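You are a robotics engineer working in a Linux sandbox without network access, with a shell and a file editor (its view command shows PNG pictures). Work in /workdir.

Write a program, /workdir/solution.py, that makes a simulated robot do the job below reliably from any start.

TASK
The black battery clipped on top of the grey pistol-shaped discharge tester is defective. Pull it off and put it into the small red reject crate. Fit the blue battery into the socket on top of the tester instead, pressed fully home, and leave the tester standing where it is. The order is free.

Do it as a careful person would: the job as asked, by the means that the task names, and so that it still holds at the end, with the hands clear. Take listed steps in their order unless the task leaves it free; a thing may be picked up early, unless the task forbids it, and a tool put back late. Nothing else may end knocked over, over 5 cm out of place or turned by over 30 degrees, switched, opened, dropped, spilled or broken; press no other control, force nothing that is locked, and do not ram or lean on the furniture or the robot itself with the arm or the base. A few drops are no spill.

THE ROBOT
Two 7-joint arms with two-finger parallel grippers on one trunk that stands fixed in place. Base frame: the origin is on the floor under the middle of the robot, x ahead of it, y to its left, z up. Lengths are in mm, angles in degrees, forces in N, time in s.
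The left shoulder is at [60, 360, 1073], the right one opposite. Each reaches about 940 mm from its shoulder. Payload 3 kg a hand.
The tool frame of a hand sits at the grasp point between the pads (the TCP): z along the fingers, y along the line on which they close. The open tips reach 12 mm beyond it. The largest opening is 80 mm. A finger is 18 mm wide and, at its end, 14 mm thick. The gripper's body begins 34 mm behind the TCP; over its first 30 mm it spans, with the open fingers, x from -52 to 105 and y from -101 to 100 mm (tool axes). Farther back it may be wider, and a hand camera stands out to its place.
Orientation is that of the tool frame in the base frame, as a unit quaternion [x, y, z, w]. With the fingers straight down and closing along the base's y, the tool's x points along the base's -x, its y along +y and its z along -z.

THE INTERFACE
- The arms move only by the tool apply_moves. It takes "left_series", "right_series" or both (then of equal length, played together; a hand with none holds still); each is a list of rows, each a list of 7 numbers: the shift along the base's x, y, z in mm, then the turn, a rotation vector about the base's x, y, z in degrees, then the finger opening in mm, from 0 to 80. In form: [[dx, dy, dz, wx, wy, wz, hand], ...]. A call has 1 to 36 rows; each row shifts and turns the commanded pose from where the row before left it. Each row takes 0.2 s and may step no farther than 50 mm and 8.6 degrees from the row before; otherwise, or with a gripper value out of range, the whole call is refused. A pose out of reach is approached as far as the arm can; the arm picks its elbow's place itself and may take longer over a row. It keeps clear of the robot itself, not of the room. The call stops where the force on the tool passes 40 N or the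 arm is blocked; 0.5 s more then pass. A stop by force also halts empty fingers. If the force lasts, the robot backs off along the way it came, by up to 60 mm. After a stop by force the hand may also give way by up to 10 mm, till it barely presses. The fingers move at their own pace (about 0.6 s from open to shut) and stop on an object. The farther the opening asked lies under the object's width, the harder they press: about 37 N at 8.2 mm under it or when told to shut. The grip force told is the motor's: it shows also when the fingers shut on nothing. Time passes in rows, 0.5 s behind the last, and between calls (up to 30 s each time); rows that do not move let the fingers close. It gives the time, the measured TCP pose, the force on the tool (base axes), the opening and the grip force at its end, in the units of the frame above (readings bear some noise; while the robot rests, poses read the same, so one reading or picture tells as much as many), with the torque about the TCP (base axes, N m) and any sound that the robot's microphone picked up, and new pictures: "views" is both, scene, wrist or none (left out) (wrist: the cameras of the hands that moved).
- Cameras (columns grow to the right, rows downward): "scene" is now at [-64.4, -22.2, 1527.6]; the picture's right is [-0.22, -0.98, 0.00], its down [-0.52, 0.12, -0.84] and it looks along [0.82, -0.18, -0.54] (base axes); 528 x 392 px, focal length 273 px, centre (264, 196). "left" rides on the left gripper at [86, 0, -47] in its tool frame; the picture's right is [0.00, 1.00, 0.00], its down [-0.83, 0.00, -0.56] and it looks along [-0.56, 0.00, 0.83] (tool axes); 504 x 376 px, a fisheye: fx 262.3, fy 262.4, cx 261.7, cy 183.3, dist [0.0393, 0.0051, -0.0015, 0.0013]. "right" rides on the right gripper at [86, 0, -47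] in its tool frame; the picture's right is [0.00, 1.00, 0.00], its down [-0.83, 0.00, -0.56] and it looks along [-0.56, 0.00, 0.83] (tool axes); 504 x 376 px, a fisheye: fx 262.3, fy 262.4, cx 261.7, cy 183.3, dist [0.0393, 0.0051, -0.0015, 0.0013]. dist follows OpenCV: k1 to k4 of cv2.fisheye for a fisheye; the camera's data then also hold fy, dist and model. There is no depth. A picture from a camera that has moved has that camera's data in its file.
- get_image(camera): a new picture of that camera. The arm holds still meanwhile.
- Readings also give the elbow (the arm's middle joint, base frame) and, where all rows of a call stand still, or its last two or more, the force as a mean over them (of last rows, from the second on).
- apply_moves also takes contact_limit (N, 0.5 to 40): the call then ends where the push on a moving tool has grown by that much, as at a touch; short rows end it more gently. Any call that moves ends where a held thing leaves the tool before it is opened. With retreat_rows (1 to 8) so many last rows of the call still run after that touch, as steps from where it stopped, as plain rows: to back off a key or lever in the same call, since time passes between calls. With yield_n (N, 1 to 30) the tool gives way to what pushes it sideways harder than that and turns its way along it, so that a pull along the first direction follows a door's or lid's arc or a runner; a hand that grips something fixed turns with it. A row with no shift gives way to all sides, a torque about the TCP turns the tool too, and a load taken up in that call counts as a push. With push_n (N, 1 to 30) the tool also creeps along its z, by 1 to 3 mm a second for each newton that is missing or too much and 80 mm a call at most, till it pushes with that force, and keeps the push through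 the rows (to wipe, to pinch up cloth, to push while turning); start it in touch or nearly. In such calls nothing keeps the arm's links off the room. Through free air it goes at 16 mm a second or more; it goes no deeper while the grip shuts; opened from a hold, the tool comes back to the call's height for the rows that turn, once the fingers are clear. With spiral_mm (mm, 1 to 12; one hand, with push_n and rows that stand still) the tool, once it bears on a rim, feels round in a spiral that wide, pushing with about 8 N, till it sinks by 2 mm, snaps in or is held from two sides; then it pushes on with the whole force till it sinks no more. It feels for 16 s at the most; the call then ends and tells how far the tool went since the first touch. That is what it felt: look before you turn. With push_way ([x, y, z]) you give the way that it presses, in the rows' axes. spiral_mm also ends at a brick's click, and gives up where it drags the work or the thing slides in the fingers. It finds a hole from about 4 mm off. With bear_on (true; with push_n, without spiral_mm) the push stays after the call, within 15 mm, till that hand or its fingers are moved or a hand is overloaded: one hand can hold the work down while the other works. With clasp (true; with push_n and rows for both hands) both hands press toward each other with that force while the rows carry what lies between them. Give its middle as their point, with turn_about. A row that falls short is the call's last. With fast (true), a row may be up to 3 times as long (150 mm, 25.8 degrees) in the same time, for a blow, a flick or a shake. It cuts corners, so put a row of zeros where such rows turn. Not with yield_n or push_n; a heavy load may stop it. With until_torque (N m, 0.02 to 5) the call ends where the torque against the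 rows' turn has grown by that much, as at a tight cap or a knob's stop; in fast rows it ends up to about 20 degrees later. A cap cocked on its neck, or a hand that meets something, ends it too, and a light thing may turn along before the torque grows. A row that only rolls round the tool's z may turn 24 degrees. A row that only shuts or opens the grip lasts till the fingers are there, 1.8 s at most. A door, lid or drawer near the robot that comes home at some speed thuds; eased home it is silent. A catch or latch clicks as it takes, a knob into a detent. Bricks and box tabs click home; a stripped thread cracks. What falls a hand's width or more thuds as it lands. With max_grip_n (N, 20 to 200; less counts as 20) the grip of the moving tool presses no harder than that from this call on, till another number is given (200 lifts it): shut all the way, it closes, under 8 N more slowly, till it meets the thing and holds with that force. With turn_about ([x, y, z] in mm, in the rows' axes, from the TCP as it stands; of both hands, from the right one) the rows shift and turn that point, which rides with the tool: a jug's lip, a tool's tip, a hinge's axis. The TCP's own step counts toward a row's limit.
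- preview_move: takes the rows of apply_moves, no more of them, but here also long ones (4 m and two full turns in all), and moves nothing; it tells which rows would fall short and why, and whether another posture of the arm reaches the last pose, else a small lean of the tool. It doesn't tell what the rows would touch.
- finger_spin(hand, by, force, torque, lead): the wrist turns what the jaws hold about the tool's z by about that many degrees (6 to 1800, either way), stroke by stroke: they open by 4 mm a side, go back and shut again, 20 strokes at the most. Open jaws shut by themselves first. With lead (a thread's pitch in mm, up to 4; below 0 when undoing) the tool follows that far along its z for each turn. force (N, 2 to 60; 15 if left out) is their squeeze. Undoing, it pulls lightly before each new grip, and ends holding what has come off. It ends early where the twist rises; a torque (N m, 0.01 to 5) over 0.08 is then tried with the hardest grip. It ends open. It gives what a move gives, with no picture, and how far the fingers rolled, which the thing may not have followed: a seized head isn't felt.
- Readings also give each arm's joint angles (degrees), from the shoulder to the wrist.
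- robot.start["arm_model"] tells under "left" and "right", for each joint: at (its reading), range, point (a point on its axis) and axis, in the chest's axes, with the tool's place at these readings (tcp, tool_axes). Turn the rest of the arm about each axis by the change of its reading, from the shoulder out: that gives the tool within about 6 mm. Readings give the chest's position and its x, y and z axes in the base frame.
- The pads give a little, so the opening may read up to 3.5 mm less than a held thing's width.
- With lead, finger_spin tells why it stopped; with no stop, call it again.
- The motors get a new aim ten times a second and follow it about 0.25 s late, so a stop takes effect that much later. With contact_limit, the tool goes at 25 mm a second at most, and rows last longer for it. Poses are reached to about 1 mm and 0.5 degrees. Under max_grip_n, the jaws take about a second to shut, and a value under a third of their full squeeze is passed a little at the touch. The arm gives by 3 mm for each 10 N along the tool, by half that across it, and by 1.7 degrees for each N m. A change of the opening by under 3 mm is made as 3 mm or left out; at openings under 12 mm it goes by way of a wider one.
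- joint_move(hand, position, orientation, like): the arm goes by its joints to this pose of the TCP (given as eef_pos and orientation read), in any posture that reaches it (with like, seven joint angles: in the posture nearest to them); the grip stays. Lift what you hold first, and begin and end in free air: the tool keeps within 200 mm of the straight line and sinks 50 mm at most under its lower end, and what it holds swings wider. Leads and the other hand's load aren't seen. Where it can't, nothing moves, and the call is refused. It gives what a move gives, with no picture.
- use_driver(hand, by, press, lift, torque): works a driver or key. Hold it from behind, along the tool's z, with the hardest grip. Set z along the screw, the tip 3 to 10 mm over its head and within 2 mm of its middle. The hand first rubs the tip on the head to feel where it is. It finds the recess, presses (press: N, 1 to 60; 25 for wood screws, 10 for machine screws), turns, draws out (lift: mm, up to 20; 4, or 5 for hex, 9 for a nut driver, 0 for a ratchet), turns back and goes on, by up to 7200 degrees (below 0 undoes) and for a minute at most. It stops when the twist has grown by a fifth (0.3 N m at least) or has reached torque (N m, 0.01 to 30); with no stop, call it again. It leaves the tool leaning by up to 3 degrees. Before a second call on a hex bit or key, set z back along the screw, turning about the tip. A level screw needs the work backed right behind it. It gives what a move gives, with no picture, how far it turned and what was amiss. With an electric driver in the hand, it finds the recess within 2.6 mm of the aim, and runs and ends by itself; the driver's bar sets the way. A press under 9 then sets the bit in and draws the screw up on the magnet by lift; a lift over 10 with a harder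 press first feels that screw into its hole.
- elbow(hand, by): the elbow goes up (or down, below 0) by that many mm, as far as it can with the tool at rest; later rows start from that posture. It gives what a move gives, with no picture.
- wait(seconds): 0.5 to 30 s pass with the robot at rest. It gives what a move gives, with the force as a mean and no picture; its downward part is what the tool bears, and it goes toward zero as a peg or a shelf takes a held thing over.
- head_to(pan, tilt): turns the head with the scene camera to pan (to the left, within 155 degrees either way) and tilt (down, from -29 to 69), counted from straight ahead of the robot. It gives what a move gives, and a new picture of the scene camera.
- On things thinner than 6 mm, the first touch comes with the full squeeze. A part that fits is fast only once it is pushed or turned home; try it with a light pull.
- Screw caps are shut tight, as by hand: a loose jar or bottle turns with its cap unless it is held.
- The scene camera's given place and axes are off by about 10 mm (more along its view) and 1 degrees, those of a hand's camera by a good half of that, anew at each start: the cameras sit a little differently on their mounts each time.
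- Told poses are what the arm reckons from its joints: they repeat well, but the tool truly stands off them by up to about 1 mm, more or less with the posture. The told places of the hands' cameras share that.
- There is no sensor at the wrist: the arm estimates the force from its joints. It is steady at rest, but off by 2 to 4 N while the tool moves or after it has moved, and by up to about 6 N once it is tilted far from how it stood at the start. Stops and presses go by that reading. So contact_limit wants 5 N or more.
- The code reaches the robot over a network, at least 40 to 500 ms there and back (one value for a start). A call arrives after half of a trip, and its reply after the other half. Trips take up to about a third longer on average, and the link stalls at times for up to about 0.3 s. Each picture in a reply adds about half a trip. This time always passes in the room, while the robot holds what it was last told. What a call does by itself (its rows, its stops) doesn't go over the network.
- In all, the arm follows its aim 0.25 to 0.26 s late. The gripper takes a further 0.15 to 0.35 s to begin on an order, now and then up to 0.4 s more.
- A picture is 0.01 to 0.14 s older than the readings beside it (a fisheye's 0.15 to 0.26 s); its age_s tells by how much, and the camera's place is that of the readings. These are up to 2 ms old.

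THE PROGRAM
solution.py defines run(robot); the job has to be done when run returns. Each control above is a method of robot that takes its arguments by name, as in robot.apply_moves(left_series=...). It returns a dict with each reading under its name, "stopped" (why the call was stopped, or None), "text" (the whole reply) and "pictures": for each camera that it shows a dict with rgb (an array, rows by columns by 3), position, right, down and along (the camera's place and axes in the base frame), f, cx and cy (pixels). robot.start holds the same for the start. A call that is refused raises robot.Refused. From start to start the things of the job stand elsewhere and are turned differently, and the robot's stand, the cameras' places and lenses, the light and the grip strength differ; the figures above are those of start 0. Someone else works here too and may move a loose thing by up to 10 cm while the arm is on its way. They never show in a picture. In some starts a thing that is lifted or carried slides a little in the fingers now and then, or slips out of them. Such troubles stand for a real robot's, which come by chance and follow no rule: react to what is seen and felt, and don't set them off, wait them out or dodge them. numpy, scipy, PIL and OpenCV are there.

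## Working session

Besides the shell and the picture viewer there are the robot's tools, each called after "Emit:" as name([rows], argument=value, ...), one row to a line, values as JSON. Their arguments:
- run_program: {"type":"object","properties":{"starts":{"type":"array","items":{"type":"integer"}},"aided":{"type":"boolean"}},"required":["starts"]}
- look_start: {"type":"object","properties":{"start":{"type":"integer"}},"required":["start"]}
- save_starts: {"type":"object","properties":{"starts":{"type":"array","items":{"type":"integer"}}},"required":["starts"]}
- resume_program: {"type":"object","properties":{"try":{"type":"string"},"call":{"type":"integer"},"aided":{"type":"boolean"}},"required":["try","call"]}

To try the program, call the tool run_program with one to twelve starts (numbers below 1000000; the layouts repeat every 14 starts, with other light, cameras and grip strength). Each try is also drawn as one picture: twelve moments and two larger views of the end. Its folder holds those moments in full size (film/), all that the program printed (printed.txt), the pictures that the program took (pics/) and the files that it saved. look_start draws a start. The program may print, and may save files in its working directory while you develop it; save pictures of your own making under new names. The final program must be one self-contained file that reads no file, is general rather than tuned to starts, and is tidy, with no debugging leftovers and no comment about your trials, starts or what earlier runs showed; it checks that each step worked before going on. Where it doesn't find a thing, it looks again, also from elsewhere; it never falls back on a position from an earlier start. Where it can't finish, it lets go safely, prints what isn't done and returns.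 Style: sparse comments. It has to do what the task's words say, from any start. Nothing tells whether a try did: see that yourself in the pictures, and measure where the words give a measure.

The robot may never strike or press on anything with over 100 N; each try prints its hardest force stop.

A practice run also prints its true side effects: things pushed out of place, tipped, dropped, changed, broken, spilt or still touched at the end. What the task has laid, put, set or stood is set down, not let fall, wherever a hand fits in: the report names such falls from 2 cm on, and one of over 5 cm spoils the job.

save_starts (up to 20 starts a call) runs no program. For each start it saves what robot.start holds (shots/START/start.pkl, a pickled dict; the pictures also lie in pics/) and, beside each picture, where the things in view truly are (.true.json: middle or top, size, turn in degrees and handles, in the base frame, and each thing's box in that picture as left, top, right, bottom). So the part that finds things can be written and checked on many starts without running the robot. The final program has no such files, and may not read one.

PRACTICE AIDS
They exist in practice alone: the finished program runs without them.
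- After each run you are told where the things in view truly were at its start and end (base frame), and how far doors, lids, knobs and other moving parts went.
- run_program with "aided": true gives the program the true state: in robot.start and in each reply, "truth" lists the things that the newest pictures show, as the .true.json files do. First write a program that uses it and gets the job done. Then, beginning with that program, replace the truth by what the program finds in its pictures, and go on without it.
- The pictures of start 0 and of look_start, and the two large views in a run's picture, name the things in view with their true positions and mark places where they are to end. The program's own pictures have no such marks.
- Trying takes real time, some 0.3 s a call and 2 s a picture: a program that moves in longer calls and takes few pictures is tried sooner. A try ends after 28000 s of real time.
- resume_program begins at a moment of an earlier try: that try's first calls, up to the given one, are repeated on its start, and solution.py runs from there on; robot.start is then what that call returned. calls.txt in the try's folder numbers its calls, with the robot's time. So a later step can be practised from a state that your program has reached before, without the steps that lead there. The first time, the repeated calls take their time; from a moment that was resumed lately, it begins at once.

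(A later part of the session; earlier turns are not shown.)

Emit:
run_program(starts=[600,601,602,603,604,605,606,607,608,609,610,611])

```text
start 600: the program ran to its end; ended at 195 s after 134 calls; force stops 1, the hardest at 40 N; side effects: none; picture: runs/035_start600/film.png
truly, at the start (base frame, mm): contact discharge gun middle [799.0, -176.0, 925.0], turned -20.0 degrees; battery pack middle [815.0, -132.0, 1063.0], turned -20.0 degrees; reject dish middle [615.0, 308.0, 815.0], turned 76.0 degrees; battery pack middle [615.0, -186.0, 813.0], turned 61.0 degrees; contact discharge gun trigger middle [812.0, -141.0, 936.0], slid to -0.0 (shut 0.0, open 6.0)
truly, at the end (base frame, mm): contact discharge gun middle [800.0, -175.0, 925.0], turned -19.0 degrees; battery pack middle [611.0, 295.0, 817.0], turned -14.0 degrees; reject dish middle [614.0, 307.0, 815.0], turned 76.0 degrees; battery pack middle [816.0, -132.0, 1063.0], turned 160.0 degrees
truly, parts that move: contact discharge gun trigger slides from 0 (shut) to 6 (open) mm: -0 at the start, -0 to -0 on the way, -0 at the end; discharge gun power switch turns from 0 (shut) to 48 (open) degrees: -0 at the start, -0 to -0 on the way, -0 at the end; discharge gun voltage dial turns from 0 (shut) to 180 (open) degrees: 0 at the start, 0 to 0 on the way, 0 at the end
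Setback: the blue battery has been moved.
Setback: the blue battery slipped out of the fingers.

start 601: the program ran to its end; ended at 213 s after 118 calls; force stops 0; side effects: none; picture: runs/035_start601/film.png
truly, at the start (base frame, mm): contact discharge gun middle [662.0, -111.0, 925.0], turned -141.0 degrees; battery pack middle [691.0, -147.0, 1063.0], turned -141.0 degrees; reject dish middle [677.0, 443.0, 815.0], turned 108.0 degrees; battery pack middle [506.0, 222.0, 813.0], turned -59.0 degrees; discharge gun voltage dial middle [734.0, -224.0, 986.0], turned to 0.0 degrees (shut 0.0, open 180.0)
truly, at the end (base frame, mm): contact discharge gun middle [662.0, -111.0, 925.0], turned -141.0 degrees; battery pack middle [676.0, 444.0, 817.0], turned -163.0 degrees; reject dish middle [677.0, 443.0, 815.0], turned 108.0 degrees; battery pack middle [692.0, -147.0, 1063.0], turned -142.0 degrees
truly, parts that move: discharge gun voltage dial turns from 0 (shut) to 180 (open) degrees: 0 at the start, 0 to 0 on the way, 0 at the end; contact discharge gun trigger slides from 0 (shut) to 6 (open) mm: -0 at the start, -0 to -0 on the way, -0 at the end; discharge gun power switch turns from 0 (shut) to 48 (open) degrees: -0 at the start, -0 to -0 on the way, -0 at the end

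start 602: the program ran to its end; ended at 191 s after 109 calls; force stops 0; side effects: none; picture: runs/035_start602/film.png
truly, at the start (base frame, mm): contact discharge gun middle [686.0, -192.0, 925.0], turned 86.0 degrees; battery pack middle [640.0, -188.0, 1063.0], turned 86.0 degrees; reject dish middle [856.0, 258.0, 815.0], turned 11.0 degrees; battery pack middle [867.0, 66.0, 813.0], turned 26.0 degrees; discharge gun power switch middle [550.0, -202.0, 981.0], turned to -0.0 degrees (shut 0.0, open 48.0); discharge gun voltage dial middle [555.0, -167.0, 986.0], turned to 0.0 degrees (shut 0.0, open 180.0)
truly, at the end (base frame, mm): contact discharge gun middle [686.0, -191.0, 925.0], turned 86.0 degrees; battery pack middle [856.0, 258.0, 817.0], turned 101.0 degrees; reject dish middle [856.0, 258.0, 815.0], turned 11.0 degrees; battery pack middle [640.0, -188.0, 1063.0], turned 86.0 degrees; discharge gun power switch middle [550.0, -202.0, 981.0], turned to -0.0 degrees (shut 0.0, open 48.0); discharge gun voltage dial middle [554.0, -167.0, 986.0], turned to 0.0 degrees (shut 0.0, open 180.0)
truly, parts that move: discharge gun power switch turns from 0 (shut) to 48 (open) degrees: -0 at the start, -0 to -0 on the way, -0 at the end; discharge gun voltage dial turns from 0 (shut) to 180 (open) degrees: 0 at the start, 0 to 0 on the way, 0 at the end; contact discharge gun trigger slides from 0 (shut) to 6 (open) mm: -0 at the start, -0 to -0 on the way, -0 at the end

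start 603: the program ran to its end; ended at 222 s after 129 calls; force stops 0; side effects: none; picture: runs/035_start603/film.png
truly, at the start (base frame, mm): contact discharge gun middle [634.0, -212.0, 925.0], turned -104.0 degrees; battery pack middle [679.0, -223.0, 1063.0], turned -104.0 degrees; reject dish middle [587.0, 162.0, 815.0], turned 41.0 degrees; battery pack middle [834.0, -121.0, 813.0], turned 142.0 degrees
truly, at the end (base frame, mm): contact discharge gun middle [634.0, -212.0, 925.0], turned -104.0 degrees; battery pack middle [587.0, 161.0, 817.0], turned -49.0 degrees; reject dish middle [587.0, 162.0, 815.0], turned 41.0 degrees; battery pack middle [679.0, -224.0, 1063.0], turned -105.0 degrees
truly, parts that move: contact discharge gun trigger slides from 0 (shut) to 6 (open) mm: -0 at the start, -0 to -0 on the way, -0 at the end; discharge gun voltage dial turns from 0 (shut) to 180 (open) degrees: 0 at the start, 0 to 0 on the way, 0 at the end; discharge gun power switch turns from 0 (shut) to 48 (open) degrees: -0 at the start, -0 to -0 on the way, -0 at the end

start 604: the program ran to its end; ended at 168 s after 104 calls; force stops 0; side effects: none; picture: runs/035_start604/film.png
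truly, at the start (base frame, mm): contact discharge gun middle [938.0, -263.0, 925.0], turned 64.0 degrees; battery pack middle [896.0, -243.0, 1063.0], turned 64.0 degrees; reject dish middle [591.0, 234.0, 815.0], turned 142.0 degrees; battery pack middle [827.0, -85.0, 813.0], turned 46.0 degrees
truly, at the end (base frame, mm): contact discharge gun middle [938.0, -263.0, 925.0], turned 64.0 degrees; battery pack middle [590.0, 236.0, 817.0], turned 52.0 degrees; reject dish middle [591.0, 235.0, 815.0], turned 142.0 degrees; battery pack middle [896.0, -242.0, 1063.0], turned 64.0 degrees
truly, parts that move: discharge gun voltage dial turns from 0 (shut) to 180 (open) degrees: 0 at the start, 0 to 0 on the way, 0 at the end; discharge gun power switch turns from 0 (shut) to 48 (open) degrees: -0 at the start, -0 to -0 on the way, -0 at the end

start 605: the program ran to its end; ended at 167 s after 105 calls; force stops 0; side effects: none; picture: runs/035_start605/film.png
truly, at the start (base frame, mm): contact discharge gun middle [849.0, -170.0, 925.0], turned 162.0 degrees; battery pack middle [835.0, -214.0, 1063.0], turned 162.0 degrees; reject dish middle [625.0, 306.0, 815.0], turned 56.0 degrees; battery pack middle [723.0, 144.0, 813.0], turned -13.0 degrees; discharge gun voltage dial middle [795.0, -293.0, 986.0], turned to 0.0 degrees (shut 0.0, open 180.0)
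truly, at the end (base frame, mm): contact discharge gun middle [849.0, -171.0, 925.0], turned 162.0 degrees; battery pack middle [626.0, 309.0, 817.0], turned 146.0 degrees; reject dish middle [625.0, 306.0, 815.0], turned 55.0 degrees; battery pack middle [835.0, -215.0, 1063.0], turned -18.0 degrees
truly, parts that move: discharge gun voltage dial turns from 0 (shut) to 180 (open) degrees: 0 at the start, 0 to 0 on the way, 0 at the end; discharge gun power switch turns from 0 (shut) to 48 (open) degrees: -0 at the start, -0 to -0 on the way, -0 at the end; contact discharge gun trigger slides from 0 (shut) to 6 (open) mm: -0 at the start, -0 to -0 on the way, -0 at the end

start 606: the program ran to its end; ended at 177 s after 117 calls; force stops 1, the hardest at 40 N; side effects: none; picture: runs/035_start606/film.png
truly, at the start (base frame, mm): contact discharge gun middle [676.0, -307.0, 925.0], turned 50.0 degrees; battery pack middle [640.0, -277.0, 1063.0], turned 50.0 degrees; reject dish middle [630.0, 255.0, 815.0], turned 124.0 degrees; battery pack middle [684.0, -17.0, 813.0], turned -115.0 degrees; discharge gun power switch middle [558.0, -236.0, 981.0], turned to -0.0 degrees (shut 0.0, open 48.0); discharge gun voltage dial middle [582.0, -211.0, 986.0], turned to 0.0 degrees (shut 0.0, open 180.0)
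truly, at the end (base frame, mm): contact discharge gun middle [676.0, -306.0, 925.0], turned 50.0 degrees; battery pack middle [629.0, 253.0, 817.0], turned 34.0 degrees; reject dish middle [629.0, 254.0, 815.0], turned 124.0 degrees; battery pack middle [640.0, -276.0, 1063.0], turned -131.0 degrees; discharge gun power switch middle [558.0, -236.0, 981.0], turned to -0.0 degrees (shut 0.0, open 48.0); discharge gun voltage dial middle [582.0, -210.0, 986.0], turned to 0.0 degrees (shut 0.0, open 180.0)
truly, parts that move: discharge gun power switch turns from 0 (shut) to 48 (open) degrees: -0 at the start, -0 to -0 on the way, -0 at the end; discharge gun voltage dial turns from 0 (shut) to 180 (open) degrees: 0 at the start, 0 to 0 on the way, 0 at the end; contact discharge gun trigger slides from 0 (shut) to 6 (open) mm: -0 at the start, -0 to -0 on the way, -0 at the end

start 607: the program ran to its end; ended at 173 s after 105 calls; force stops 0; side effects: none; picture: runs/035_start607/film.png
truly, at the start (base frame, mm): contact discharge gun middle [668.0, -172.0, 925.0], turned -157.0 degrees; battery pack middle [686.0, -215.0, 1063.0], turned -157.0 degrees; reject dish middle [544.0, 348.0, 815.0], turned 164.0 degrees; battery pack middle [842.0, 231.0, 813.0], turned 83.0 degrees; discharge gun voltage dial middle [708.0, -300.0, 986.0], turned to 0.0 degrees (shut 0.0, open 180.0); discharge gun power switch middle [740.0, -288.0, 981.0], turned to -0.0 degrees (shut 0.0, open 48.0)
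truly, at the end (base frame, mm): contact discharge gun middle [668.0, -173.0, 925.0], turned -157.0 degrees; battery pack middle [549.0, 347.0, 817.0], turned -104.0 degrees; reject dish middle [544.0, 348.0, 815.0], turned 164.0 degrees; battery pack middle [686.0, -216.0, 1063.0], turned 23.0 degrees
truly, parts that move: discharge gun voltage dial turns from 0 (shut) to 180 (open) degrees: 0 at the start, 0 to 0 on the way, 0 at the end; discharge gun power switch turns from 0 (shut) to 48 (open) degrees: -0 at the start, -0 to -0 on the way, -0 at the end

start 608: the program ran to its end; ended at 293 s after 166 calls; force stops 0; side effects: none; picture: runs/035_start608/film.png
truly, at the start (base frame, mm): contact discharge gun middle [787.0, -157.0, 925.0], turned -109.0 degrees; battery pack middle [831.0, -172.0, 1063.0], turned -109.0 degrees; reject dish middle [699.0, 200.0, 815.0], turned -52.0 degrees; battery pack middle [649.0, 58.0, 813.0], turned -145.0 degrees
truly, at the end (base frame, mm): contact discharge gun middle [787.0, -157.0, 925.0], turned -109.0 degrees; battery pack middle [698.0, 199.0, 817.0], turned -142.0 degrees; reject dish middle [699.0, 199.0, 815.0], turned -52.0 degrees; battery pack middle [831.0, -172.0, 1063.0], turned -109.0 degrees
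truly, parts that move: contact discharge gun trigger slides from 0 (shut) to 6 (open) mm: -0 at the start, -0 to -0 on the way, -0 at the end; discharge gun voltage dial turns from 0 (shut) to 180 (open) degrees: 0 at the start, 0 to 0 on the way, 0 at the end; discharge gun power switch turns from 0 (shut) to 48 (open) degrees: -0 at the start, -0 to -0 on the way, -0 at the end
Setback: the black battery slipped out of the fingers.

start 609: the program ran to its end; ended at 231 s after 145 calls; force stops 1, the hardest at 40 N; side effects: none; picture: runs/035_start609/film.png
truly, at the start (base frame, mm): contact discharge gun middle [695.0, 47.0, 925.0], turned -104.0 degrees; battery pack middle [740.0, 36.0, 1063.0], turned -104.0 degrees; reject dish middle [831.0, 351.0, 815.0], turned 166.0 degrees; battery pack middle [579.0, -122.0, 813.0], turned -175.0 degrees
truly, at the end (base frame, mm): contact discharge gun middle [697.0, 48.0, 925.0], turned -104.0 degrees; battery pack middle [835.0, 351.0, 817.0], turned -104.0 degrees; reject dish middle [831.0, 351.0, 815.0], turned 166.0 degrees; battery pack middle [742.0, 37.0, 1063.0], turned -103.0 degrees
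truly, parts that move: discharge gun voltage dial turns from 0 (shut) to 180 (open) degrees: 0 at the start, 0 to 0 on the way, 0 at the end; discharge gun power switch turns from 0 (shut) to 48 (open) degrees: -0 at the start, -0 to -0 on the way, -0 at the end; contact discharge gun trigger slides from 0 (shut) to 6 (open) mm: -0 at the start, -0 to -0 on the way, -0 at the end
Setback: the black battery slipped out of the fingers.
Setback: the black battery slipped out of the fingers.

start 610: the program ran to its end; ended at 275 s after 151 calls; force stops 0; side effects: none; picture: runs/035_start610/film.png
truly, at the start (base frame, mm): contact discharge gun middle [797.0, -142.0, 925.0], turned -85.0 degrees; battery pack middle [843.0, -138.0, 1063.0], turned -85.0 degrees; reject dish middle [591.0, 421.0, 815.0], turned 30.0 degrees; battery pack middle [551.0, 147.0, 813.0], turned 103.0 degrees
truly, at the end (base frame, mm): contact discharge gun middle [798.0, -142.0, 925.0], turned -85.0 degrees; battery pack middle [585.0, 418.0, 817.0], turned -59.0 degrees; reject dish middle [591.0, 421.0, 815.0], turned 31.0 degrees; battery pack middle [844.0, -138.0, 1063.0], turned 96.0 degrees
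truly, parts that move: discharge gun voltage dial turns from 0 (shut) to 180 (open) degrees: 0 at the start, 0 to 0 on the way, 0 at the end; discharge gun power switch turns from 0 (shut) to 48 (open) degrees: -0 at the start, -0 to -0 on the way, -0 at the end; contact discharge gun trigger slides from 0 (shut) to 6 (open) mm: -0 at the start, -0 to -0 on the way, -0 at the end
Setback: the blue battery has been moved.

start 611: the program ran to its end; ended at 176 s after 108 calls; force stops 0; side effects: none; picture: runs/035_start611/film.png
truly, at the start (base frame, mm): contact discharge gun middle [706.0, -179.0, 925.0], turned 52.0 degrees; battery pack middle [669.0, -151.0, 1063.0], turned 52.0 degrees; reject dish middle [626.0, 374.0, 815.0], turned -4.0 degrees; battery pack middle [843.0, 23.0, 813.0], turned -158.0 degrees; discharge gun power switch middle [586.0, -114.0, 981.0], turned to -0.0 degrees (shut 0.0, open 48.0); discharge gun voltage dial middle [609.0, -87.0, 986.0], turned to 0.0 degrees (shut 0.0, open 180.0)
truly, at the end (base frame, mm): contact discharge gun middle [706.0, -179.0, 925.0], turned 52.0 degrees; battery pack middle [626.0, 375.0, 817.0], turned 86.0 degrees; reject dish middle [626.0, 375.0, 815.0], turned -4.0 degrees; battery pack middle [669.0, -151.0, 1063.0], turned -128.0 degrees
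truly, parts that move: discharge gun power switch turns from 0 (shut) to 48 (open) degrees: -0 at the start, -0 to -0 on the way, -0 at the end; discharge gun voltage dial turns from 0 (shut) to 180 (open) degrees: 0 at the start, 0 to 0 on the way, 0 at the end; contact discharge gun trigger slides from 0 (shut) to 6 (open) mm: -0 at the start, -0 to -0 on the way, -0 at the end
```

```bash
cd /workdir && ls runs/035_start606; for s in 600 606 609; do echo == $s; grep -v -E "^[0-9]+ [0-9.]+ s (apply_moves|get_image|elbow)$" runs/035_start$s/calls.txt | cut -c1-200; done
```

```text
calls.txt
film
film.png
pics
printed.txt
solution.py
== 600
== 606
== 609
```

View /workdir/runs/035_start606/film.png

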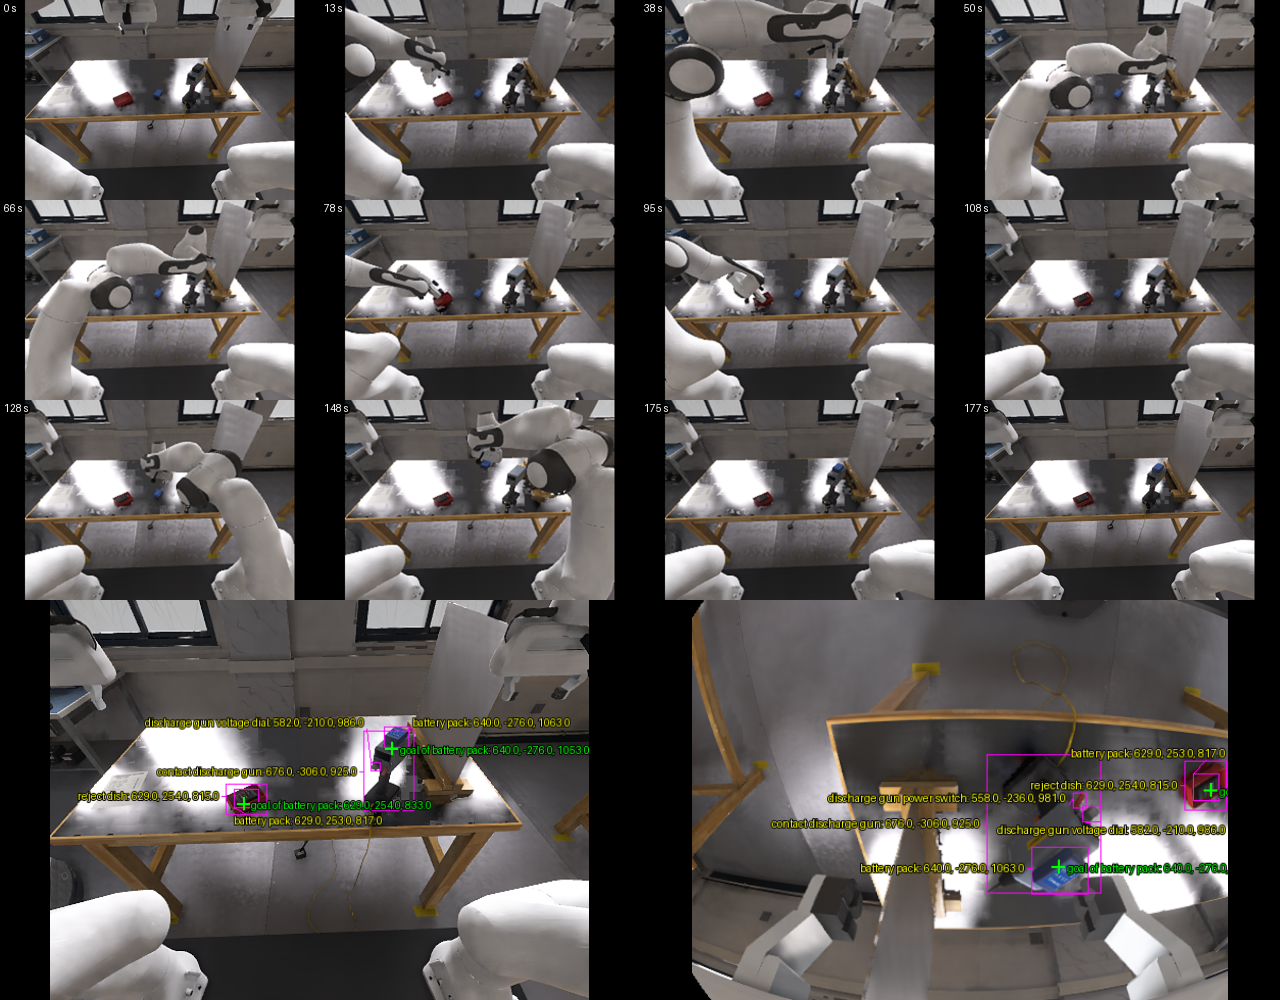

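```bash
cd /workdir && md5sum solution.py && cat mk.sh && ls parts && wc -l parts/* && cat runs/035_start606/printed.txt 2>/dev/null | tail -20; ls runs | tail -20
```

```text
072c6a99c929d3d012d1f8a67df6042f  solution.py
#!/bin/bash
cd /workdir
if [ "$1" = final ]; then cat parts/[1-9]*.py > solution.py; else cat parts/[1-9]*.py dev_tail.py $1 > solution.py; fi
python3 -m py_compile solution.py && wc -l solution.py
1_geometry.py
2_print.py
3_vision.py
4_find.py
5_arm.py
6_plan.py
7_look.py
8_job.py
  180 parts/1_geometry.py
   46 parts/2_print.py
  177 parts/3_vision.py
  149 parts/4_find.py
  136 parts/5_arm.py
  328 parts/6_plan.py
  199 parts/7_look.py
  303 parts/8_job.py
 1518 total
032_start514
032_start515
033_start510
033_start515
034_start411
034_start420
034_start510
034_start515
035_start600
035_start601
035_start602
035_start603
035_start604
035_start605
035_start606
035_start607
035_start608
035_start609
035_start610
035_start611
```

```bash
cd /workdir && cat parts/7_*.py parts/8_*.py
```

```text
class Scout(Cell):
    """Moves the hands about and keeps the picture of the bench up to date."""
    LOOKOUTS = ((470, 200, 1300), (620, 150, 1300), (560, 330, 1380))

    def __init__(self, robot):
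        self.robot, self.sounds = robot, []
        super().__init__([Arm(robot, name, self.sounds) for name in ("left", "right")])
        self.overview = Overview([View(picture) for picture in robot.start["pictures"].values()])
        self.searches = [self.find_bench, self.find_tester, self.find_crate]

    def clip_shut(self):
        heard = " ".join(self.sounds)
        return heard.rfind("snap") >= heard.rfind("pop")

    def clipped(self, battery):
        return self.clip_shut() and battery.box.centre[2] > HOUSING_TOP

    def travel(self, arm, pose):
        for other in self.arms:
            if other is not arm:
                self.park(other)
        arm.go_by(self.plan_path(arm, pose))

    def park(self, arm):
        if np.abs(arm.aim - arm.home).max() > 5:
            arm.go_by(self.plan_path(arm, arm.home))

    def glance(self, point, earlier=(), arms=None):
        """Look at a point from above with the hand that is best placed, from elsewhere than in earlier views."""
        def sameness(pose):
            return sum(max(0, 130 - np.linalg.norm(camera_place(pose) - view.position)) / 2 for view in earlier)

        options = [(cost + np.linalg.norm(pose - arm.aim) / 12 - 15 * arm.mount.any() + sameness(pose), arm, pose)
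                   for arm in arms or self.arms
                   for cost, pose in self.view_poses(arm, point, make_pose(point, arm.aim[3]))]
        if not options:
            return None
        _, arm, pose = min(options, key=first)
        self.travel(arm, pose)
        return arm.look()

    def overviews(self):
        """Wide views of the bench: the last ones, new ones, then from other places."""
        if self.overview:
            yield self.overview
        for lookout in (None, *self.LOOKOUTS):
            views = []
            for arm in self.arms:
                if lookout:
                    self.travel(arm, make_pose(np.multiply(lookout, [1, arm.side, 1]), 0.0))
                views.append(arm.look())
            self.overview = Overview(views + [View(self.robot.get_image(camera="scene")["pictures"]["scene"])])
            yield self.overview

    def find_bench(self):
        for overview in self.overviews():
            self.edge = overview.edge()
            if self.edge:
                self.fixtures, self.lead = overview.stand(self.edge), overview.lead()
                return
        raise Setback("the bench is not to be seen")

    def find_tester(self):
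        for overview in self.overviews():
            for x, y, _ in overview.testers():
                guess = Box([x, y, HOUSING_TOP - HOUSING[2] / 2], 0, HOUSING)
                view = self.glance(guess.top + BATTERY[2] * UP)
                if view and self.see_tester(view, guess):
                    return
        raise Setback("the tester is not to be seen")

    def find_crate(self):
        for overview in self.overviews():
            for point in overview.spots(redness, BENCH + CRATE[2] / 2, 30)[:2]:
                view = self.glance(point + 70 * UP)
                if view and self.see_crate(view, Box(point, 0, CRATE)):
                    return
        raise Setback("the red crate is not to be seen")

    def on_bench(self, points):
        """Whether a battery could lie on the bench under each point."""
        blocks = tester_parts(self.housing)[-1:] + self.fixtures
        return np.all([points[..., 0] > self.edge] + [box.distance(points, 2) > 10 for box in blocks], axis=0)

    def on_tester(self, points):
        return self.housing.distance(points, 2) < 10

    def hiding_places(self, battery):
        if battery.lost_at is not None:
            if battery.lost_at[2] > HOUSING_TOP and self.housing.distance(battery.lost_at, 2) < 70:
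                yield self.housing.top
            below = np.array([*battery.lost_at[:2], BENCH])
            yield below
            yield from filter(self.on_bench, (below + 170 * yaw_axes(turn)[:, 0] for turn in range(0, 360, 72)))
        for overview in self.overviews():
            spots = overview.spots(blueness if battery.blue else darkness, BENCH + 15, 12, not battery.blue)
            yield from [spot - 15 * UP for spot in spots if battery.blue or self.on_bench(spot)][:2]
            yield from (self.housing.top, np.array([*self.crate.centre[:2], BENCH]))

    def find_battery(self, battery):
        views = []

        def found_near(point):
            view = self.glance(point + 60 * UP, views)
            views.extend([view] if view else [])
            return view and self.see_battery(view, battery, point)

        for ground in self.hiding_places(battery):
            known = len(battery.hints)
            if found_near(ground) or found_near(ground) or any(
                    found_near(np.array([*hint.centre[:2], ground[2]])) for hint in battery.hints[known:known + 2]):
                return
        battery.patience -= 2
        raise Setback(f"the {battery.name} battery is not to be seen")

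    def see_tester(self, view, guess):
        if self.clip_shut():
            battery = self.new if self.old.done else self.old
            box = battery.box = read_label(view, guess.top + BATTERY[2] * UP, battery.blue)[0]
            battery.label_up = battery.level = bool(box)
        else:
            box = next((box for share, box in Edges(view, guess.top, 220).search(guess, 12.0) if share > 0.55), None)
            box = box and max((box, box.moved(0, 0, 180)),
                              key=lambda way: darkness(top_face(view, tester_parts(way)[1])).mean())
        if box:
            self.housing = Box([*box.centre[:2], guess.centre[2]], box.heading, HOUSING)
        return bool(box)

    def check_tester(self, view):
        box = Edges(view, self.housing.top, 130).check(self.housing, 12.0, 7.0)
        self.housing = box or self.housing
        return bool(box)

    def check_crate(self, view):
        box = Edges(view, self.crate.top, 130, redness).check(self.crate, 4.0, 15.0)
        self.crate = box or self.crate
        return bool(box)

    def see_crate(self, view, guess):
        found = [box for share, box in Edges(view, guess.top, 200, redness).search(guess, 4.0) if share > 0.55]
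        if found:
            self.crate = found[0]
        return bool(found)

    def see_battery(self, view, battery, ground):
        """Place a battery near a point of the bench or the tester's top; without its label that takes two views."""
        if self.support(Box(ground + UP, 0, BATTERY)) is self.crate:
            ground = np.array([*ground[:2], CRATE_FLOOR])
        box, pixels = read_label(view, ground + BATTERY[2] * UP, battery.blue)
        if not box:
            possible = self.on_tester if ground[2] > CRATE_FLOOR else self.on_bench
            outlines = battery_outlines(view, ground, battery.blue, possible)
            expected = [battery.box] if battery.box else battery.hints
            box = next((box for box in outlines if any(map(box.matches, expected))), None)
            battery.hints += outlines
        if not box:
            return False
        battery.box, battery.view, battery.level = box, view, True
        if pixels is not None:
            battery.label_up = True
            free, lean = label_in_space(view, box, pixels)
            if lean > 7 or abs(free.centre[2] - box.centre[2]) > 8 + view.depth_doubt:
                battery.box, battery.level = free, False
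            elif self.clipped(battery):
                self.housing = Box([*box.centre[:2], self.housing.centre[2]],
                                   self.housing.heading + wrap(box.heading - self.housing.heading, 180), HOUSING)
        return True

    def see_again(self, view, battery):
        x, y, z = battery.box.centre
        if not (view and self.see_battery(view, battery, np.array([x, y, HOUSING_TOP if z > HOUSING_TOP else BENCH]))):
            battery.lose(battery.box.centre)
            raise Setback(f"the {battery.name} battery is not where it should be")

    def examine(self, arm, battery, like):
        """Look from a pose much like the given one, or from above if only the outline can be seen."""
        if battery.label_up:
            self.travel(arm, self.plan_view(arm, battery.box.top, like))
            self.see_again(arm.look(), battery)
        else:
            self.see_again(self.glance(battery.box.top + 20 * UP, arms=[arm]), battery)

    def calibrate(self, arm, battery, like):
        """Learn how the hand's camera sits by seeing a label from three sides."""
        sightings = []
        for pose in self.plan_orbit(arm, battery.box.top, like):
            self.travel(arm, pose)
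            view = arm.look()
            box, pixels = read_label(view, battery.box.top, battery.blue)
            if box:
                sightings.append((view.picture, pixels))
        self.see_again(view, battery)
        if len(sightings) > 1:
            error = mount_error(battery.box, sightings)
            if error is None:
                raise Setback(f"the {battery.name} battery moved while it was measured")
            arm.mount = error


class Job(Scout):
    """The steps of the swap; each is chosen from what was last seen, felt and heard."""
    PECKS = sorted(itertools.product((0, 2.5, -2.5, 5, -5), (0, 2.5, -2.5)),
                   key=lambda offset: np.hypot(offset[0], 1.5 * offset[1]))

    def __init__(self, robot):
        super().__init__(robot)
        self.confirmed, self.setbacks = False, []

    @staticmethod
    def close_on(arm, battery):
        arm.grip(0)
        if abs(arm.gap - battery.box.size[1]) > 6:
            raise Setback(f"the fingers missed the {battery.name} battery")

    def pry(self, arm, battery):
        """Lever the battery out of its clip over one fingertip, which bears down so that the tester stays put."""
        if not arm.touch_down(20):
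            raise Setback("the fingers missed the tester")
        self.close_on(arm, battery)
        level = arm.aim
        for roll in range(12):
            if not self.clip_shut():
                break
            arm.follow(np.linspace(arm.aim, level + [0, 0, -5, 0, 0, roll], 3)[1:])
        arm.go(shifted(level, UP))
        arm.grip(BATTERY[1] + 8)
        if self.clip_shut():
            raise Setback("the black battery did not come out of its clip")

    def pick(self, arm, battery, grasp, stopover, tip=0.0):
        clipped, before = self.clipped(battery), battery.box
        self.travel(arm, hover(grasp, 55))
        if battery.label_up and grasp[4] <= 25:
            self.see_again(arm.look(), battery)
            shift, turn = battery.box.centre - before.centre, wrap(battery.box.heading - before.heading, 180)
            if np.linalg.norm(shift) > 6 or abs(turn) > 5:
                raise Setback(f"the {battery.name} battery has been moved")
            grasp = grasp + [*shift, turn, 0, 0]
        arm.grip(battery.box.size[1] + (10 if clipped else 18))
        if arm.feel_to(grasp):
            raise Setback(f"the fingers met something beside the {battery.name} battery")
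        arm.arrive(grasp, tolerance=0.8)
        if clipped:
            self.pry(arm, battery)
            arm.arrive(grasp, 5.0)
        unladen = arm.lift
        self.close_on(arm, battery)
        held = arm.at
        arm.go(shifted(arm.aim, 7 * UP), 3.0)
        if arm.lift < unladen - 9:
            arm.go(held, 3.0)
            raise Setback(f"the {battery.name} battery is caught on something")
        arm.load, battery.box = Load(battery, held, stopover, tip), None

    def topple(self, arm, battery, start, end):
        self.travel(arm, hover(start))
        arm.grip(0)
        if arm.feel_to(start):
            raise Setback(f"the fingers met something beside the {battery.name} battery")
        arm.feel_to(end)
        battery.lose(battery.box.centre + (end - start)[:3] / 2)
        battery.fall_toward = None
        self.withdraw(arm)

    def slide(self, arm, battery, touch, end):
        """Draw a battery nearer with the fingertips on its top."""
        arm.grip(10)
        self.travel(arm, hover(touch))
        if not (arm.feel_to(hover(touch, 0)) or arm.touch_down(22)):
            raise Setback(f"the fingers missed the {battery.name} battery")
        arm.go(arm.aim + end - touch, 6.0, push_n=8, push_way=[0, 0, -1])
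        arm.press(3)
        battery.box = battery.box.moved(*(end - touch)[:2])
        self.withdraw(arm)

    @staticmethod
    def withdraw(arm):
        arm.arrive(hover(arm.at), 10.0)
        arm.grip(80)

    def let_go(self, arm, place):
        """Open, draw back and look at how the battery lies."""
        battery, pose = arm.load.battery, arm.aim
        arm.load, battery.box = None, place
        arm.grip(place.size[1] + 16)
        self.withdraw(arm)
        self.examine(arm, battery, pose)

    def carry(self, arm, pose):
        if self.room(arm, arm.aim[None], load=arm.load)[1][0] < 12 or arm.aim[2] < BENCH + 45:
            arm.arrive(hover(arm.aim, 20), 8.0)
        self.travel(arm, pose)

    def set_aside(self, arm, place):
        pose = self.plan_release(arm, place)
        self.carry(arm, hover(pose, 35))
        if arm.feel_to(shifted(pose, 12 * UP)) and arm.at[2] > pose[2] + 20:
            self.searches = [self.find_crate]
            raise Setback("something is in the way on the bench")
        arm.touch_down(24)
        if place.size[2] > arm.load.size[2]:
            arm.load.battery.fall_toward = tool_axes(pose) @ arm.load.axes[:, 2]
        self.let_go(arm, place)

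    def approach(self, arm, rise, check):
        """Bring the load over its goal and check that place from there, else from higher up."""
        battery, size = arm.load.battery, arm.load.size
        pose = self.plan_release(arm, self.goal(battery, size))
        self.carry(arm, shifted(hover(pose), rise * UP))
        if arm.load.setbacks or not check(arm.look()):
            self.travel(arm, self.plan_view(arm, self.goal(battery, size).centre, pose))
            view = arm.look()
            if not (self.see_tester(view, self.housing) if battery.blue else self.see_crate(view, self.crate)):
                self.searches = [self.find_tester if battery.blue else self.find_crate]
                raise Setback(f"the place for the {battery.name} battery is not where it was")
        pose = self.plan_release(arm, self.goal(battery, size))
        self.travel(arm, shifted(pose, (rise + 30) * UP))
        return pose

    def reject(self, arm):
        pose = self.approach(arm, 22, self.check_crate)
        place = self.goal(self.old, arm.load.size)
        for aside in (0, 2, -2, 4.5, -4.5, 7, -7):
            arm.arrive(shifted(pose, place.axes @ [0, aside, 34]), 8.0, 0.8)
            arm.touch_down(42)
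            if arm.at[2] < pose[2] + 10:
                break
        if arm.at[2] > pose[2] + 19:
            arm.go(hover(pose), 8.0)
            raise Setback("the black battery does not go into the crate")
        # The crate is hardly wider than the fingers, which open fully only above its rim.
        for _ in range(3):
            down = shifted(arm.at, 0.7 * UP)
            depth = self.crate.top[2] - down[2] + tip_height(pose[4])
            if depth > 2:
                arm.go(down)
                arm.loosen()
            arm.go(shifted(down, max(depth + 2, 0) * UP), 3.0)
            arm.grip(place.size[1] + 16)
            if arm.gap > place.size[1] + 12:
                break
            arm.feel_to(down, 2.0)
            arm.grip(0)
        self.let_go(arm, place)

    def fit(self, arm):
        pose, pecks = self.plan_release(arm, self.seat()), self.PECKS
        if np.abs(pose - arm.aim).max() > 25:
            pose, pecks = self.approach(arm, 0, self.check_tester), self.PECKS[:3]
        height = GRIP_DEPTH
        for along, aside in pecks:
            above = shifted(pose, self.housing.axes @ [along, aside, height])
            if not arm.feel_to(above):
                arm.arrive(above, tolerance=0.7)
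                if not arm.touch_down(height + 12):
                    raise Setback("the battery did not meet the tester")
            arm.press(30)
            if not self.clip_shut():
                arm.go(shifted(arm.aim, -5 * UP), 1.0)
            arm.press(3)
            if self.clip_shut():
                break
            height = arm.at[2] + 4 - pose[2]
            arm.arrive(shifted(arm.at, 4 * UP), 3.0)
        self.let_go(arm, self.seat())

    def plan_action(self, battery, margin, favoured=None):
        """(action, arm, first pose, more arguments) for what the battery needs next."""
        for arms in filter(None, (favoured, self.arms)):
            if battery.blue and battery.box.size[2] > BATTERY[2]:
                action, plan = self.topple, self.plan_topple(battery, arms)
            elif battery.blue and not battery.label_up:
                action, plan = self.pick, self.plan_upend(battery, arms)
            else:
                action, plan = self.pick, self.plan_leg(battery, battery.box, margin, arms)
            if plan:
                return action, *plan
        plan = self.plan_slide(battery)
        if not plan:
            battery.lose(battery.box.centre)
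            battery.patience -= 1
            raise Setback(f"the {battery.name} battery is out of reach")
        return self.slide, *plan

    def fetch(self, battery):
        _, arm, pose, *_ = self.plan_action(battery, 5.0)
        for target in (battery, self.new, self.old):
            if not arm.mount.any() and target.label_up and target.level and self.view_poses(arm, target.box.top, pose):
                self.calibrate(arm, target, pose)
                break
        self.examine(arm, battery, pose)
        if self.support(battery.box) is self.housing and not self.clip_shut():
            self.check_tester(battery.view)
        action, chosen, *plan = self.plan_action(battery, 2.0, [arm])
        if chosen is arm:
            action(arm, battery, *plan)

    def deliver(self, arm):
        if arm.load.stopover:
            self.set_aside(arm, arm.load.stopover)
        elif arm.load.battery.blue:
            self.fit(arm)
        else:
            self.reject(arm)

    def in_place(self, battery):
        if battery.blue:
            return self.clipped(battery) and battery.level
        if self.crate.distance(battery.box.centre) < 100:
            self.see_crate(battery.view, self.crate)
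        return battery.level and self.crate.distance(battery.box.world(CORNERS * battery.box.size / 2), 2).max() < 2

    def wanted(self):
        """The batteries that have not been given up; the blue one has no place while the black one is clipped on."""
        if self.old.patience <= 0 and "pop" not in " ".join(self.sounds):
            return []
        return [battery for battery in (self.old, self.new) if battery.patience > 0]

    def confirm(self):
        """With the hands clear, see that the batteries are still there; one in doubt gets a close look."""
        for arm in self.arms:
            self.park(arm)
        self.overview, self.confirmed = None, True
        views = next(self.overviews()).views
        for battery in self.wanted():
            colour = blueness if battery.blue else darkness
            if not any(np.mean(colour(top_face(view, battery.box)) > 0) > 0.25 for view in views):
                battery.lose(battery.box.centre)

    def step(self):
        holder = next((arm for arm in self.arms if arm.load), None)
        unseen = next((battery for battery in self.wanted() if not battery.box), None)
        battery = next((battery for battery in self.wanted() if not battery.done), None)
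        if holder:
            self.deliver(holder)
        elif self.searches:
            self.searches[0]()
            self.searches.pop(0)
        elif unseen:
            self.find_battery(unseen)
        elif battery:
            battery.done = self.in_place(battery)
            if not battery.done:
                self.fetch(battery)
        else:
            self.confirm()

    def recover(self):
        self.overview = None
        for arm in self.arms:
            if arm.load:
                arm.load.setbacks += 1
                if arm.load.setbacks > 1 or arm.load.stopover:
                    arm.load.stopover = self.plan_stopover(arm)
            elif arm.opening < 80:
                arm.grip(min(80, max(arm.gap + 8, arm.opening)))
                if self.room(arm, arm.aim[None])[1][0] < 25 or arm.aim[2] < BENCH + 100:
                    arm.feel_to(hover(arm.aim) * [1, 1, 1, 1, 1, 0])
                arm.grip(80)
            if self.repeats and not arm.load:
                self.park(arm)

    def put_down(self, arm):
        place = self.plan_stopover(arm)
        if place:
            self.attempt(self.set_aside, arm, place)
        if arm.load:
            arm.load = None
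            arm.feel_to(shifted(arm.aim, (BENCH - arm.aim[2]) * UP))

    def attempt(self, action, *arguments):
        try:
            action(*arguments)
        except (Setback, self.robot.Refused) as setback:
            print(f"Setback: {setback}.")
            self.repeats = self.setbacks.count(str(setback))
            self.setbacks.append(str(setback))
            return False
        return True

    def work(self):
        for _ in range(80):
            if self.confirmed and all(battery.done for battery in self.wanted()) or len(self.setbacks) > 15:
                break
            if not self.attempt(self.step):
                self.attempt(self.recover)
        for arm in self.arms:
            if arm.load:
                self.attempt(self.put_down, arm)
        self.attempt(self.recover)
        for arm in self.arms:
            self.attempt(self.park, arm)
        if not self.old.done:
            print("Not done: the black battery is not in the reject crate.")
        if not self.new.done:
            print("Not done: the blue battery is not pressed home on the tester.")


def run(robot):
    Job(robot).work()
```

```bash
cd /workdir && cat parts/5_arm.py dev_tail.py && ls runs/035_start606 && ./mk.sh
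```

```text
class Arm(Reach):
    """One arm with its gripper and camera."""

    def __init__(self, robot, name, sounds):
        start = robot.start
        super().__init__(np.add(start["chest position"], start["arm_model"][name]["point"][1]))
        self.robot, self.name, self.sounds = robot, name, sounds
        self.home = make_pose(self.shoulder + [320, self.side * 60, 230], 0.0)
        self.mount = np.zeros(7)
        self.opening = 80.0
        self.load = None
        self.aim = self.home
        self.read(start)
        self.aim = self.at

    def read(self, reply):
        heading, roll, pitch = Rotation.from_quat(reply[f"{self.name}_orientation"]).as_euler("ZXY", degrees=True)
        heading = self.aim[3] + wrap(heading - self.aim[3])
        self.at = np.array([*reply[f"{self.name}_eef_pos"], heading, wrap(180 - pitch), roll])
        self.gap, self.elbow = reply[f"{self.name}_finger_gap"], reply[f"{self.name}_elbow"]
        self.lift = reply.get(f"{self.name}_mean force", reply[f"{self.name}_wrist_force"])[2]
        if reply.get("heard"):
            self.sounds.append(str(reply["heard"]))

    def follow(self, poses, opening=None, **options):
        """Go through the poses, one a row; False if the arm was stopped or fell short."""
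        if opening is not None:
            self.opening = float(opening)
        for row in range(0, len(poses), 24):
            chain = np.vstack([self.aim, poses[row:row + 24]])
            turns = Rotation.from_matrix(tool_axes(chain))
            rows = np.column_stack([np.diff(chain[:, :3], axis=0),
                                    (turns[1:] * turns[:-1].inv()).as_rotvec(degrees=True),
                                    np.full(len(chain) - 1, self.opening)])
            reply = self.robot.apply_moves(**{f"{self.name}_series": rows.tolist()}, **options)
            self.read(reply)
            cut_short = bool(reply["stopped"]) or "out of reach" in reply["text"]
            self.aim = self.at if cut_short or "push_n" in options else chain[-1]
            if self.load and self.gap < self.load.width - 8:
                battery, self.load = self.load.battery, None
                battery.lose(self.at[:3])
                raise Setback(f"the {battery.name} battery slipped out of the fingers")
            if cut_short:
                return False
        return True

    def go(self, pose, step=20.0, **options):
        return self.follow(line(self.aim, pose, step), **options)

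    def stay(self, rows=2, **options):
        return self.follow(np.tile(self.aim, (rows, 1)), **options)

    def arrive(self, pose, step=20.0, tolerance=2.0, **options):
        """Go straight to a pose in free air and check that the hand is there."""
        for _ in range(3):
            if not self.go(pose, step, **options):
                raise Setback(f"the {self.name} hand was held up on its way")
            if np.linalg.norm(self.at[:3] - pose[:3]) < tolerance and np.abs(self.at[3:] - pose[3:]).max() < 1:
                return
            self.aim = self.at
        if np.linalg.norm(self.at[:3] - pose[:3]) > 3:
            raise Setback(f"the {self.name} hand did not get where it should")

    def go_by(self, corners):
        """Follow a planned way, with the elbow kept up as the plan expects."""
        for corner in corners:
            self.arrive(corner, 25.0 if self.load else 35.0)
            stray = self.solve(corner[None])[1][0, -1] - self.elbow
            if np.linalg.norm(stray) > 90 and stray[2] > 10:
                self.read(self.robot.elbow(hand=self.name, by=float(stray[2])))

    def feel_to(self, pose, step=5.0, limit=10):
        """Go slowly; True if the hand meets something on the way."""
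        return not self.go(pose, step, contact_limit=limit)

    def touch_down(self, depth):
        return self.feel_to(shifted(self.aim, -depth * UP), 1.2, 7)

    def press(self, force):
        self.stay(6, push_n=force, push_way=[0, 0, -1])

    def grip(self, opening):
        self.stay(1, opening=opening)

    def loosen(self):
        """Open by the least step that the gripper makes."""
        held = self.gap
        for step in (2.6, 2.7, 2.8, 3.1, 3.4):
            self.stay(3, opening=held + step)
            if self.gap > held + 1:
                return

    def look(self):
        self.stay(1)
        view = View(self.robot.get_image(camera=self.name)["pictures"][self.name], self.mount)
        if self.load:
            corners = self.load.centre + CORNERS * self.load.size / 2 @ self.load.axes.T
            view.limit[1] = view.project(self.at[:3] + corners @ tool_axes(self.at).T)[:, 1].min() - 8
        return view


class Battery:
    def __init__(self, name):
        self.name, self.blue = name, name == "blue"
        self.box = self.lost_at = self.view = self.fall_toward = None
        self.label_up = self.level = self.done = False
        self.hints, self.patience = [], 4

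    def lose(self, near):
        self.box, self.lost_at, self.hints = None, near, []
        self.label_up = self.done = False


class Load:
    """A held battery and how it sits in the hand."""

    def __init__(self, battery, pose, stopover=None, tip=0.0):
        tool = tool_axes(pose)
        heading = pose[3] + 180 * round(wrap(battery.box.heading - pose[3]) / 180)
        self.battery, self.stopover, self.size = battery, stopover, battery.box.size
        self.tilt = pose[4] + tip
        self.width, self.setbacks = self.size[1], 0
        self.centre = (battery.box.centre - pose[:3]) @ tool * [1, 0, 1]
        self.axes = tool.T @ yaw_axes(heading)

    def spheres(self):
        spots = np.array(list(itertools.product((-1, 0, 1), (-1, 1), (-1, 1)))) * (self.size / 2 - 12)
        return np.column_stack([self.centre + spots @ self.axes.T, np.full(len(spots), 16)])

    def hand_pose(self, arm, point, heading, tilt):
        """The pose that holds the battery's middle over a point, its lowest edge at that height."""
        tool = tool_axes(make_pose(point, heading, tilt))
        height = np.abs(tool @ self.axes)[2] @ (self.size / 2 - 4) + 4
        return arm.pose(point + height * UP - tool @ self.centre, heading, tilt)


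# ---------------------------------------------------------------- development harness
import pickle, time, traceback, functools
np.set_printoptions(suppress=True, linewidth=200, precision=1)
TRUE = {}
LOG = open('log.txt', 'w')
def log(*a):
    print(*a, file=LOG); LOG.flush()
class Spy:
    def __init__(s, r):
        s._r = r; s.start = r.start; s.Refused = r.Refused; s.n = 0; s.clock = 0; s.note(r.start)
    def note(s, o):
        s.clock = o.get('clock', s.clock)
        tr = o.get('truth')
        if tr:
            th = tr['things'] if isinstance(tr, dict) else tr
            bats = [t for t in th if t['name'] == 'battery pack']
            if bats: TRUE['bats'] = bats
            for t in th: TRUE[t['name']] = t
    def __getattr__(s, name):
        f = getattr(s._r, name)
        def call(**k):
            o = f(**k); s.n += 1; s.note(o)
            if name == 'get_image':
                pickle.dump(dict(pic=o['pictures'][k['camera']], truth=dict(TRUE), mounts={a.name: a.mount for a in JOB.arms}, at={a.name: a.at for a in JOB.arms}, cam=k['camera'], boxes={n: b and (b.centre, b.heading, b.size) for n, b in (('housing', JOB.housing), ('crate', JOB.crate))}, loads={a.name: a.load and (a.load.centre, a.load.axes, a.load.size) for a in JOB.arms}, stack=list(STACK)), open(f'p{s.n:03d}.pkl', 'wb'))
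                log(f'      #{s.n} image', k['camera'])
            elif name == 'elbow':
                log(f'      #{s.n} ELBOW', k, np.array(o[k['hand'] + '_joint angles'][:3]), 'E', stray(k['hand'], o), o[k['hand'] + '_eef_pos'], o['stopped'])
            elif name == 'apply_moves':
                h = 'left' if 'left_series' in k else 'right'
                odd = [l[:200] for l in o['text'].split('\n') if not l.startswith(('left_', 'right_', 'chest', 'head', 'clock', 'left joints', 'right joints', 'stop', 'truth'))]
                log(f'      #{s.n} t{s.clock} {h[0]} n{len(k[h+"_series"])}', np.array(o[h + '_eef_pos']), 'F', np.array(o[h + '_wrist_force']), 'g', o[h + '_finger_gap'], 'J', np.array(o[h + '_joint angles'][:3]).round().astype(int), 'E', stray(h, o), *[f'{a}={b}' for a, b in k.items() if 'series' not in a and a != 'push_way'], (o['stopped'] or '')[:70], *odd)
            return o
        return call
STACK = []
def stray(h, o):
    a = JOB.arms[h == 'right']; hd, roll, pitch = Rotation.from_quat(o[h + '_orientation']).as_euler('ZXY', degrees=True)
    return (a.solve(np.array([[*o[h + '_eef_pos'], hd, wrap(180 - pitch), roll]]))[1][0, -1] - o[h + '_elbow']).round().astype(int)
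def show(a):
    if isinstance(a, (Arm, Battery)): return a.name
    if isinstance(a, Box): return f'Box({a.centre} {a.heading:.1f})'
    if isinstance(a, np.ndarray): return str(a.round())
    if isinstance(a, (tuple, list)): return '(' + ' '.join(show(b) for b in a) + ')'
    return '' if isinstance(a, (View, dict)) else str(a)
def traced(cls, name, after=None):
    if not hasattr(cls, name): return
    f = getattr(cls, name)
    def g(self, *a, **k):
        if not after: log(' ' * len(STACK) + name, *[show(x) for x in a])
        STACK.append(name); t = time.process_time()
        try: r = f(self, *a, **k)
        finally: STACK.pop()
        if after: log(' ' * len(STACK) + name, after(self, r, *a), f'{time.process_time() - t:.1f}s')
        return r
    setattr(cls, name, g)
def err(box, centre, heading):
    return f'ERR {(box.centre - centre) @ box.axes} {wrap(box.heading - heading, 180):.1f}'
def bat_err(box):
    if not box: return 'None'
    if 'bats' not in TRUE: return show(box)
    t = min(TRUE['bats'], key=lambda t: np.linalg.norm(box.centre - t['centre']))
    return show(box) + ' ' + err(box, t['centre'], t['yaw'] - 90) + f" tilt {t['tilt']}"
def gun_err(box):
    t = TRUE.get('contact discharge gun')
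    if not t or not box: return show(box)
    a = np.radians(t['yaw'])
    return show(box) + ' ' + err(box, np.array(t['centre']) + [-46.5 * np.sin(a), 46.5 * np.cos(a), 82.5], t['yaw'] - 90)
def load_err(l, r, view, pose):
    tool = tool_axes(pose); ax = tool @ l.axes
    return f'{r} {l.centre} level {l.level_tilt():.1f} ' + bat_err(Box(pose[:3] + tool @ l.centre, np.degrees(np.arctan2(ax[1, 0], ax[0, 0])), BATTERY))
for _n in 'fetch examine calibrate slide pick pry reject fit set_aside let_go park glance recover find_battery find_crate find_tester press_home look_around topple confirm'.split(): traced(Job, _n)
traced(Job, 'see_battery', lambda j, r, v, b, *a: b.name + ' ' + bat_err(b.box) + ('' if b.level and b.label_up else f' NOTLEVEL up={b.label_up} {b.box and b.box.size}'))
traced(Job, 'check_tester', lambda j, r, *a: f'{r} ' + gun_err(j.housing))
_crate = lambda j, r, *a: f'{r} ' + show(j.crate) + (' ' + err(j.crate, TRUE['reject dish']['centre'], TRUE['reject dish']['yaw']) if 'reject dish' in TRUE and j.crate else '')
traced(Job, 'check_crate', _crate)
traced(Job, 'see_tester', lambda j, r, *a: gun_err(j.housing))
traced(Job, 'see_crate', _crate)
traced(Job, 'plan_path', lambda j, r, *a: show(r))
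_rl = read_label
def read_label(view, *a):
    box, px = _rl(view, *a)
    if box:
        b, lean = label_in_space(view, box, px); log('      free', b.centre - box.centre, round(lean, 1))
    return box, px
_me = mount_error
def mount_error(*a):
    r = _me(*a); log('   MOUNT', None if r is None else np.round(r * [1, 1, 1, 1, 1, 1, 100], 2).tolist()); return r
_si = Setback.__init__
def _sb(self, *a):
    _si(self, *a); log('SETBACK', *a, STACK)
Setback.__init__ = _sb
def run(robot):
    global JOB
    spy = Spy(robot); JOB = Job(spy)
    try: JOB.work()
    except Exception: log('CRASH', traceback.format_exc()); print('CRASH', traceback.format_exc()[-200:])
    log('END', JOB.old.done, JOB.new.done, JOB.confirmed, 'clock', spy.clock, 'calls', spy.n)
    print('END', JOB.old.done, JOB.new.done)
calls.txt
film
film.png
pics
printed.txt
solution.py
1617 solution.py
```

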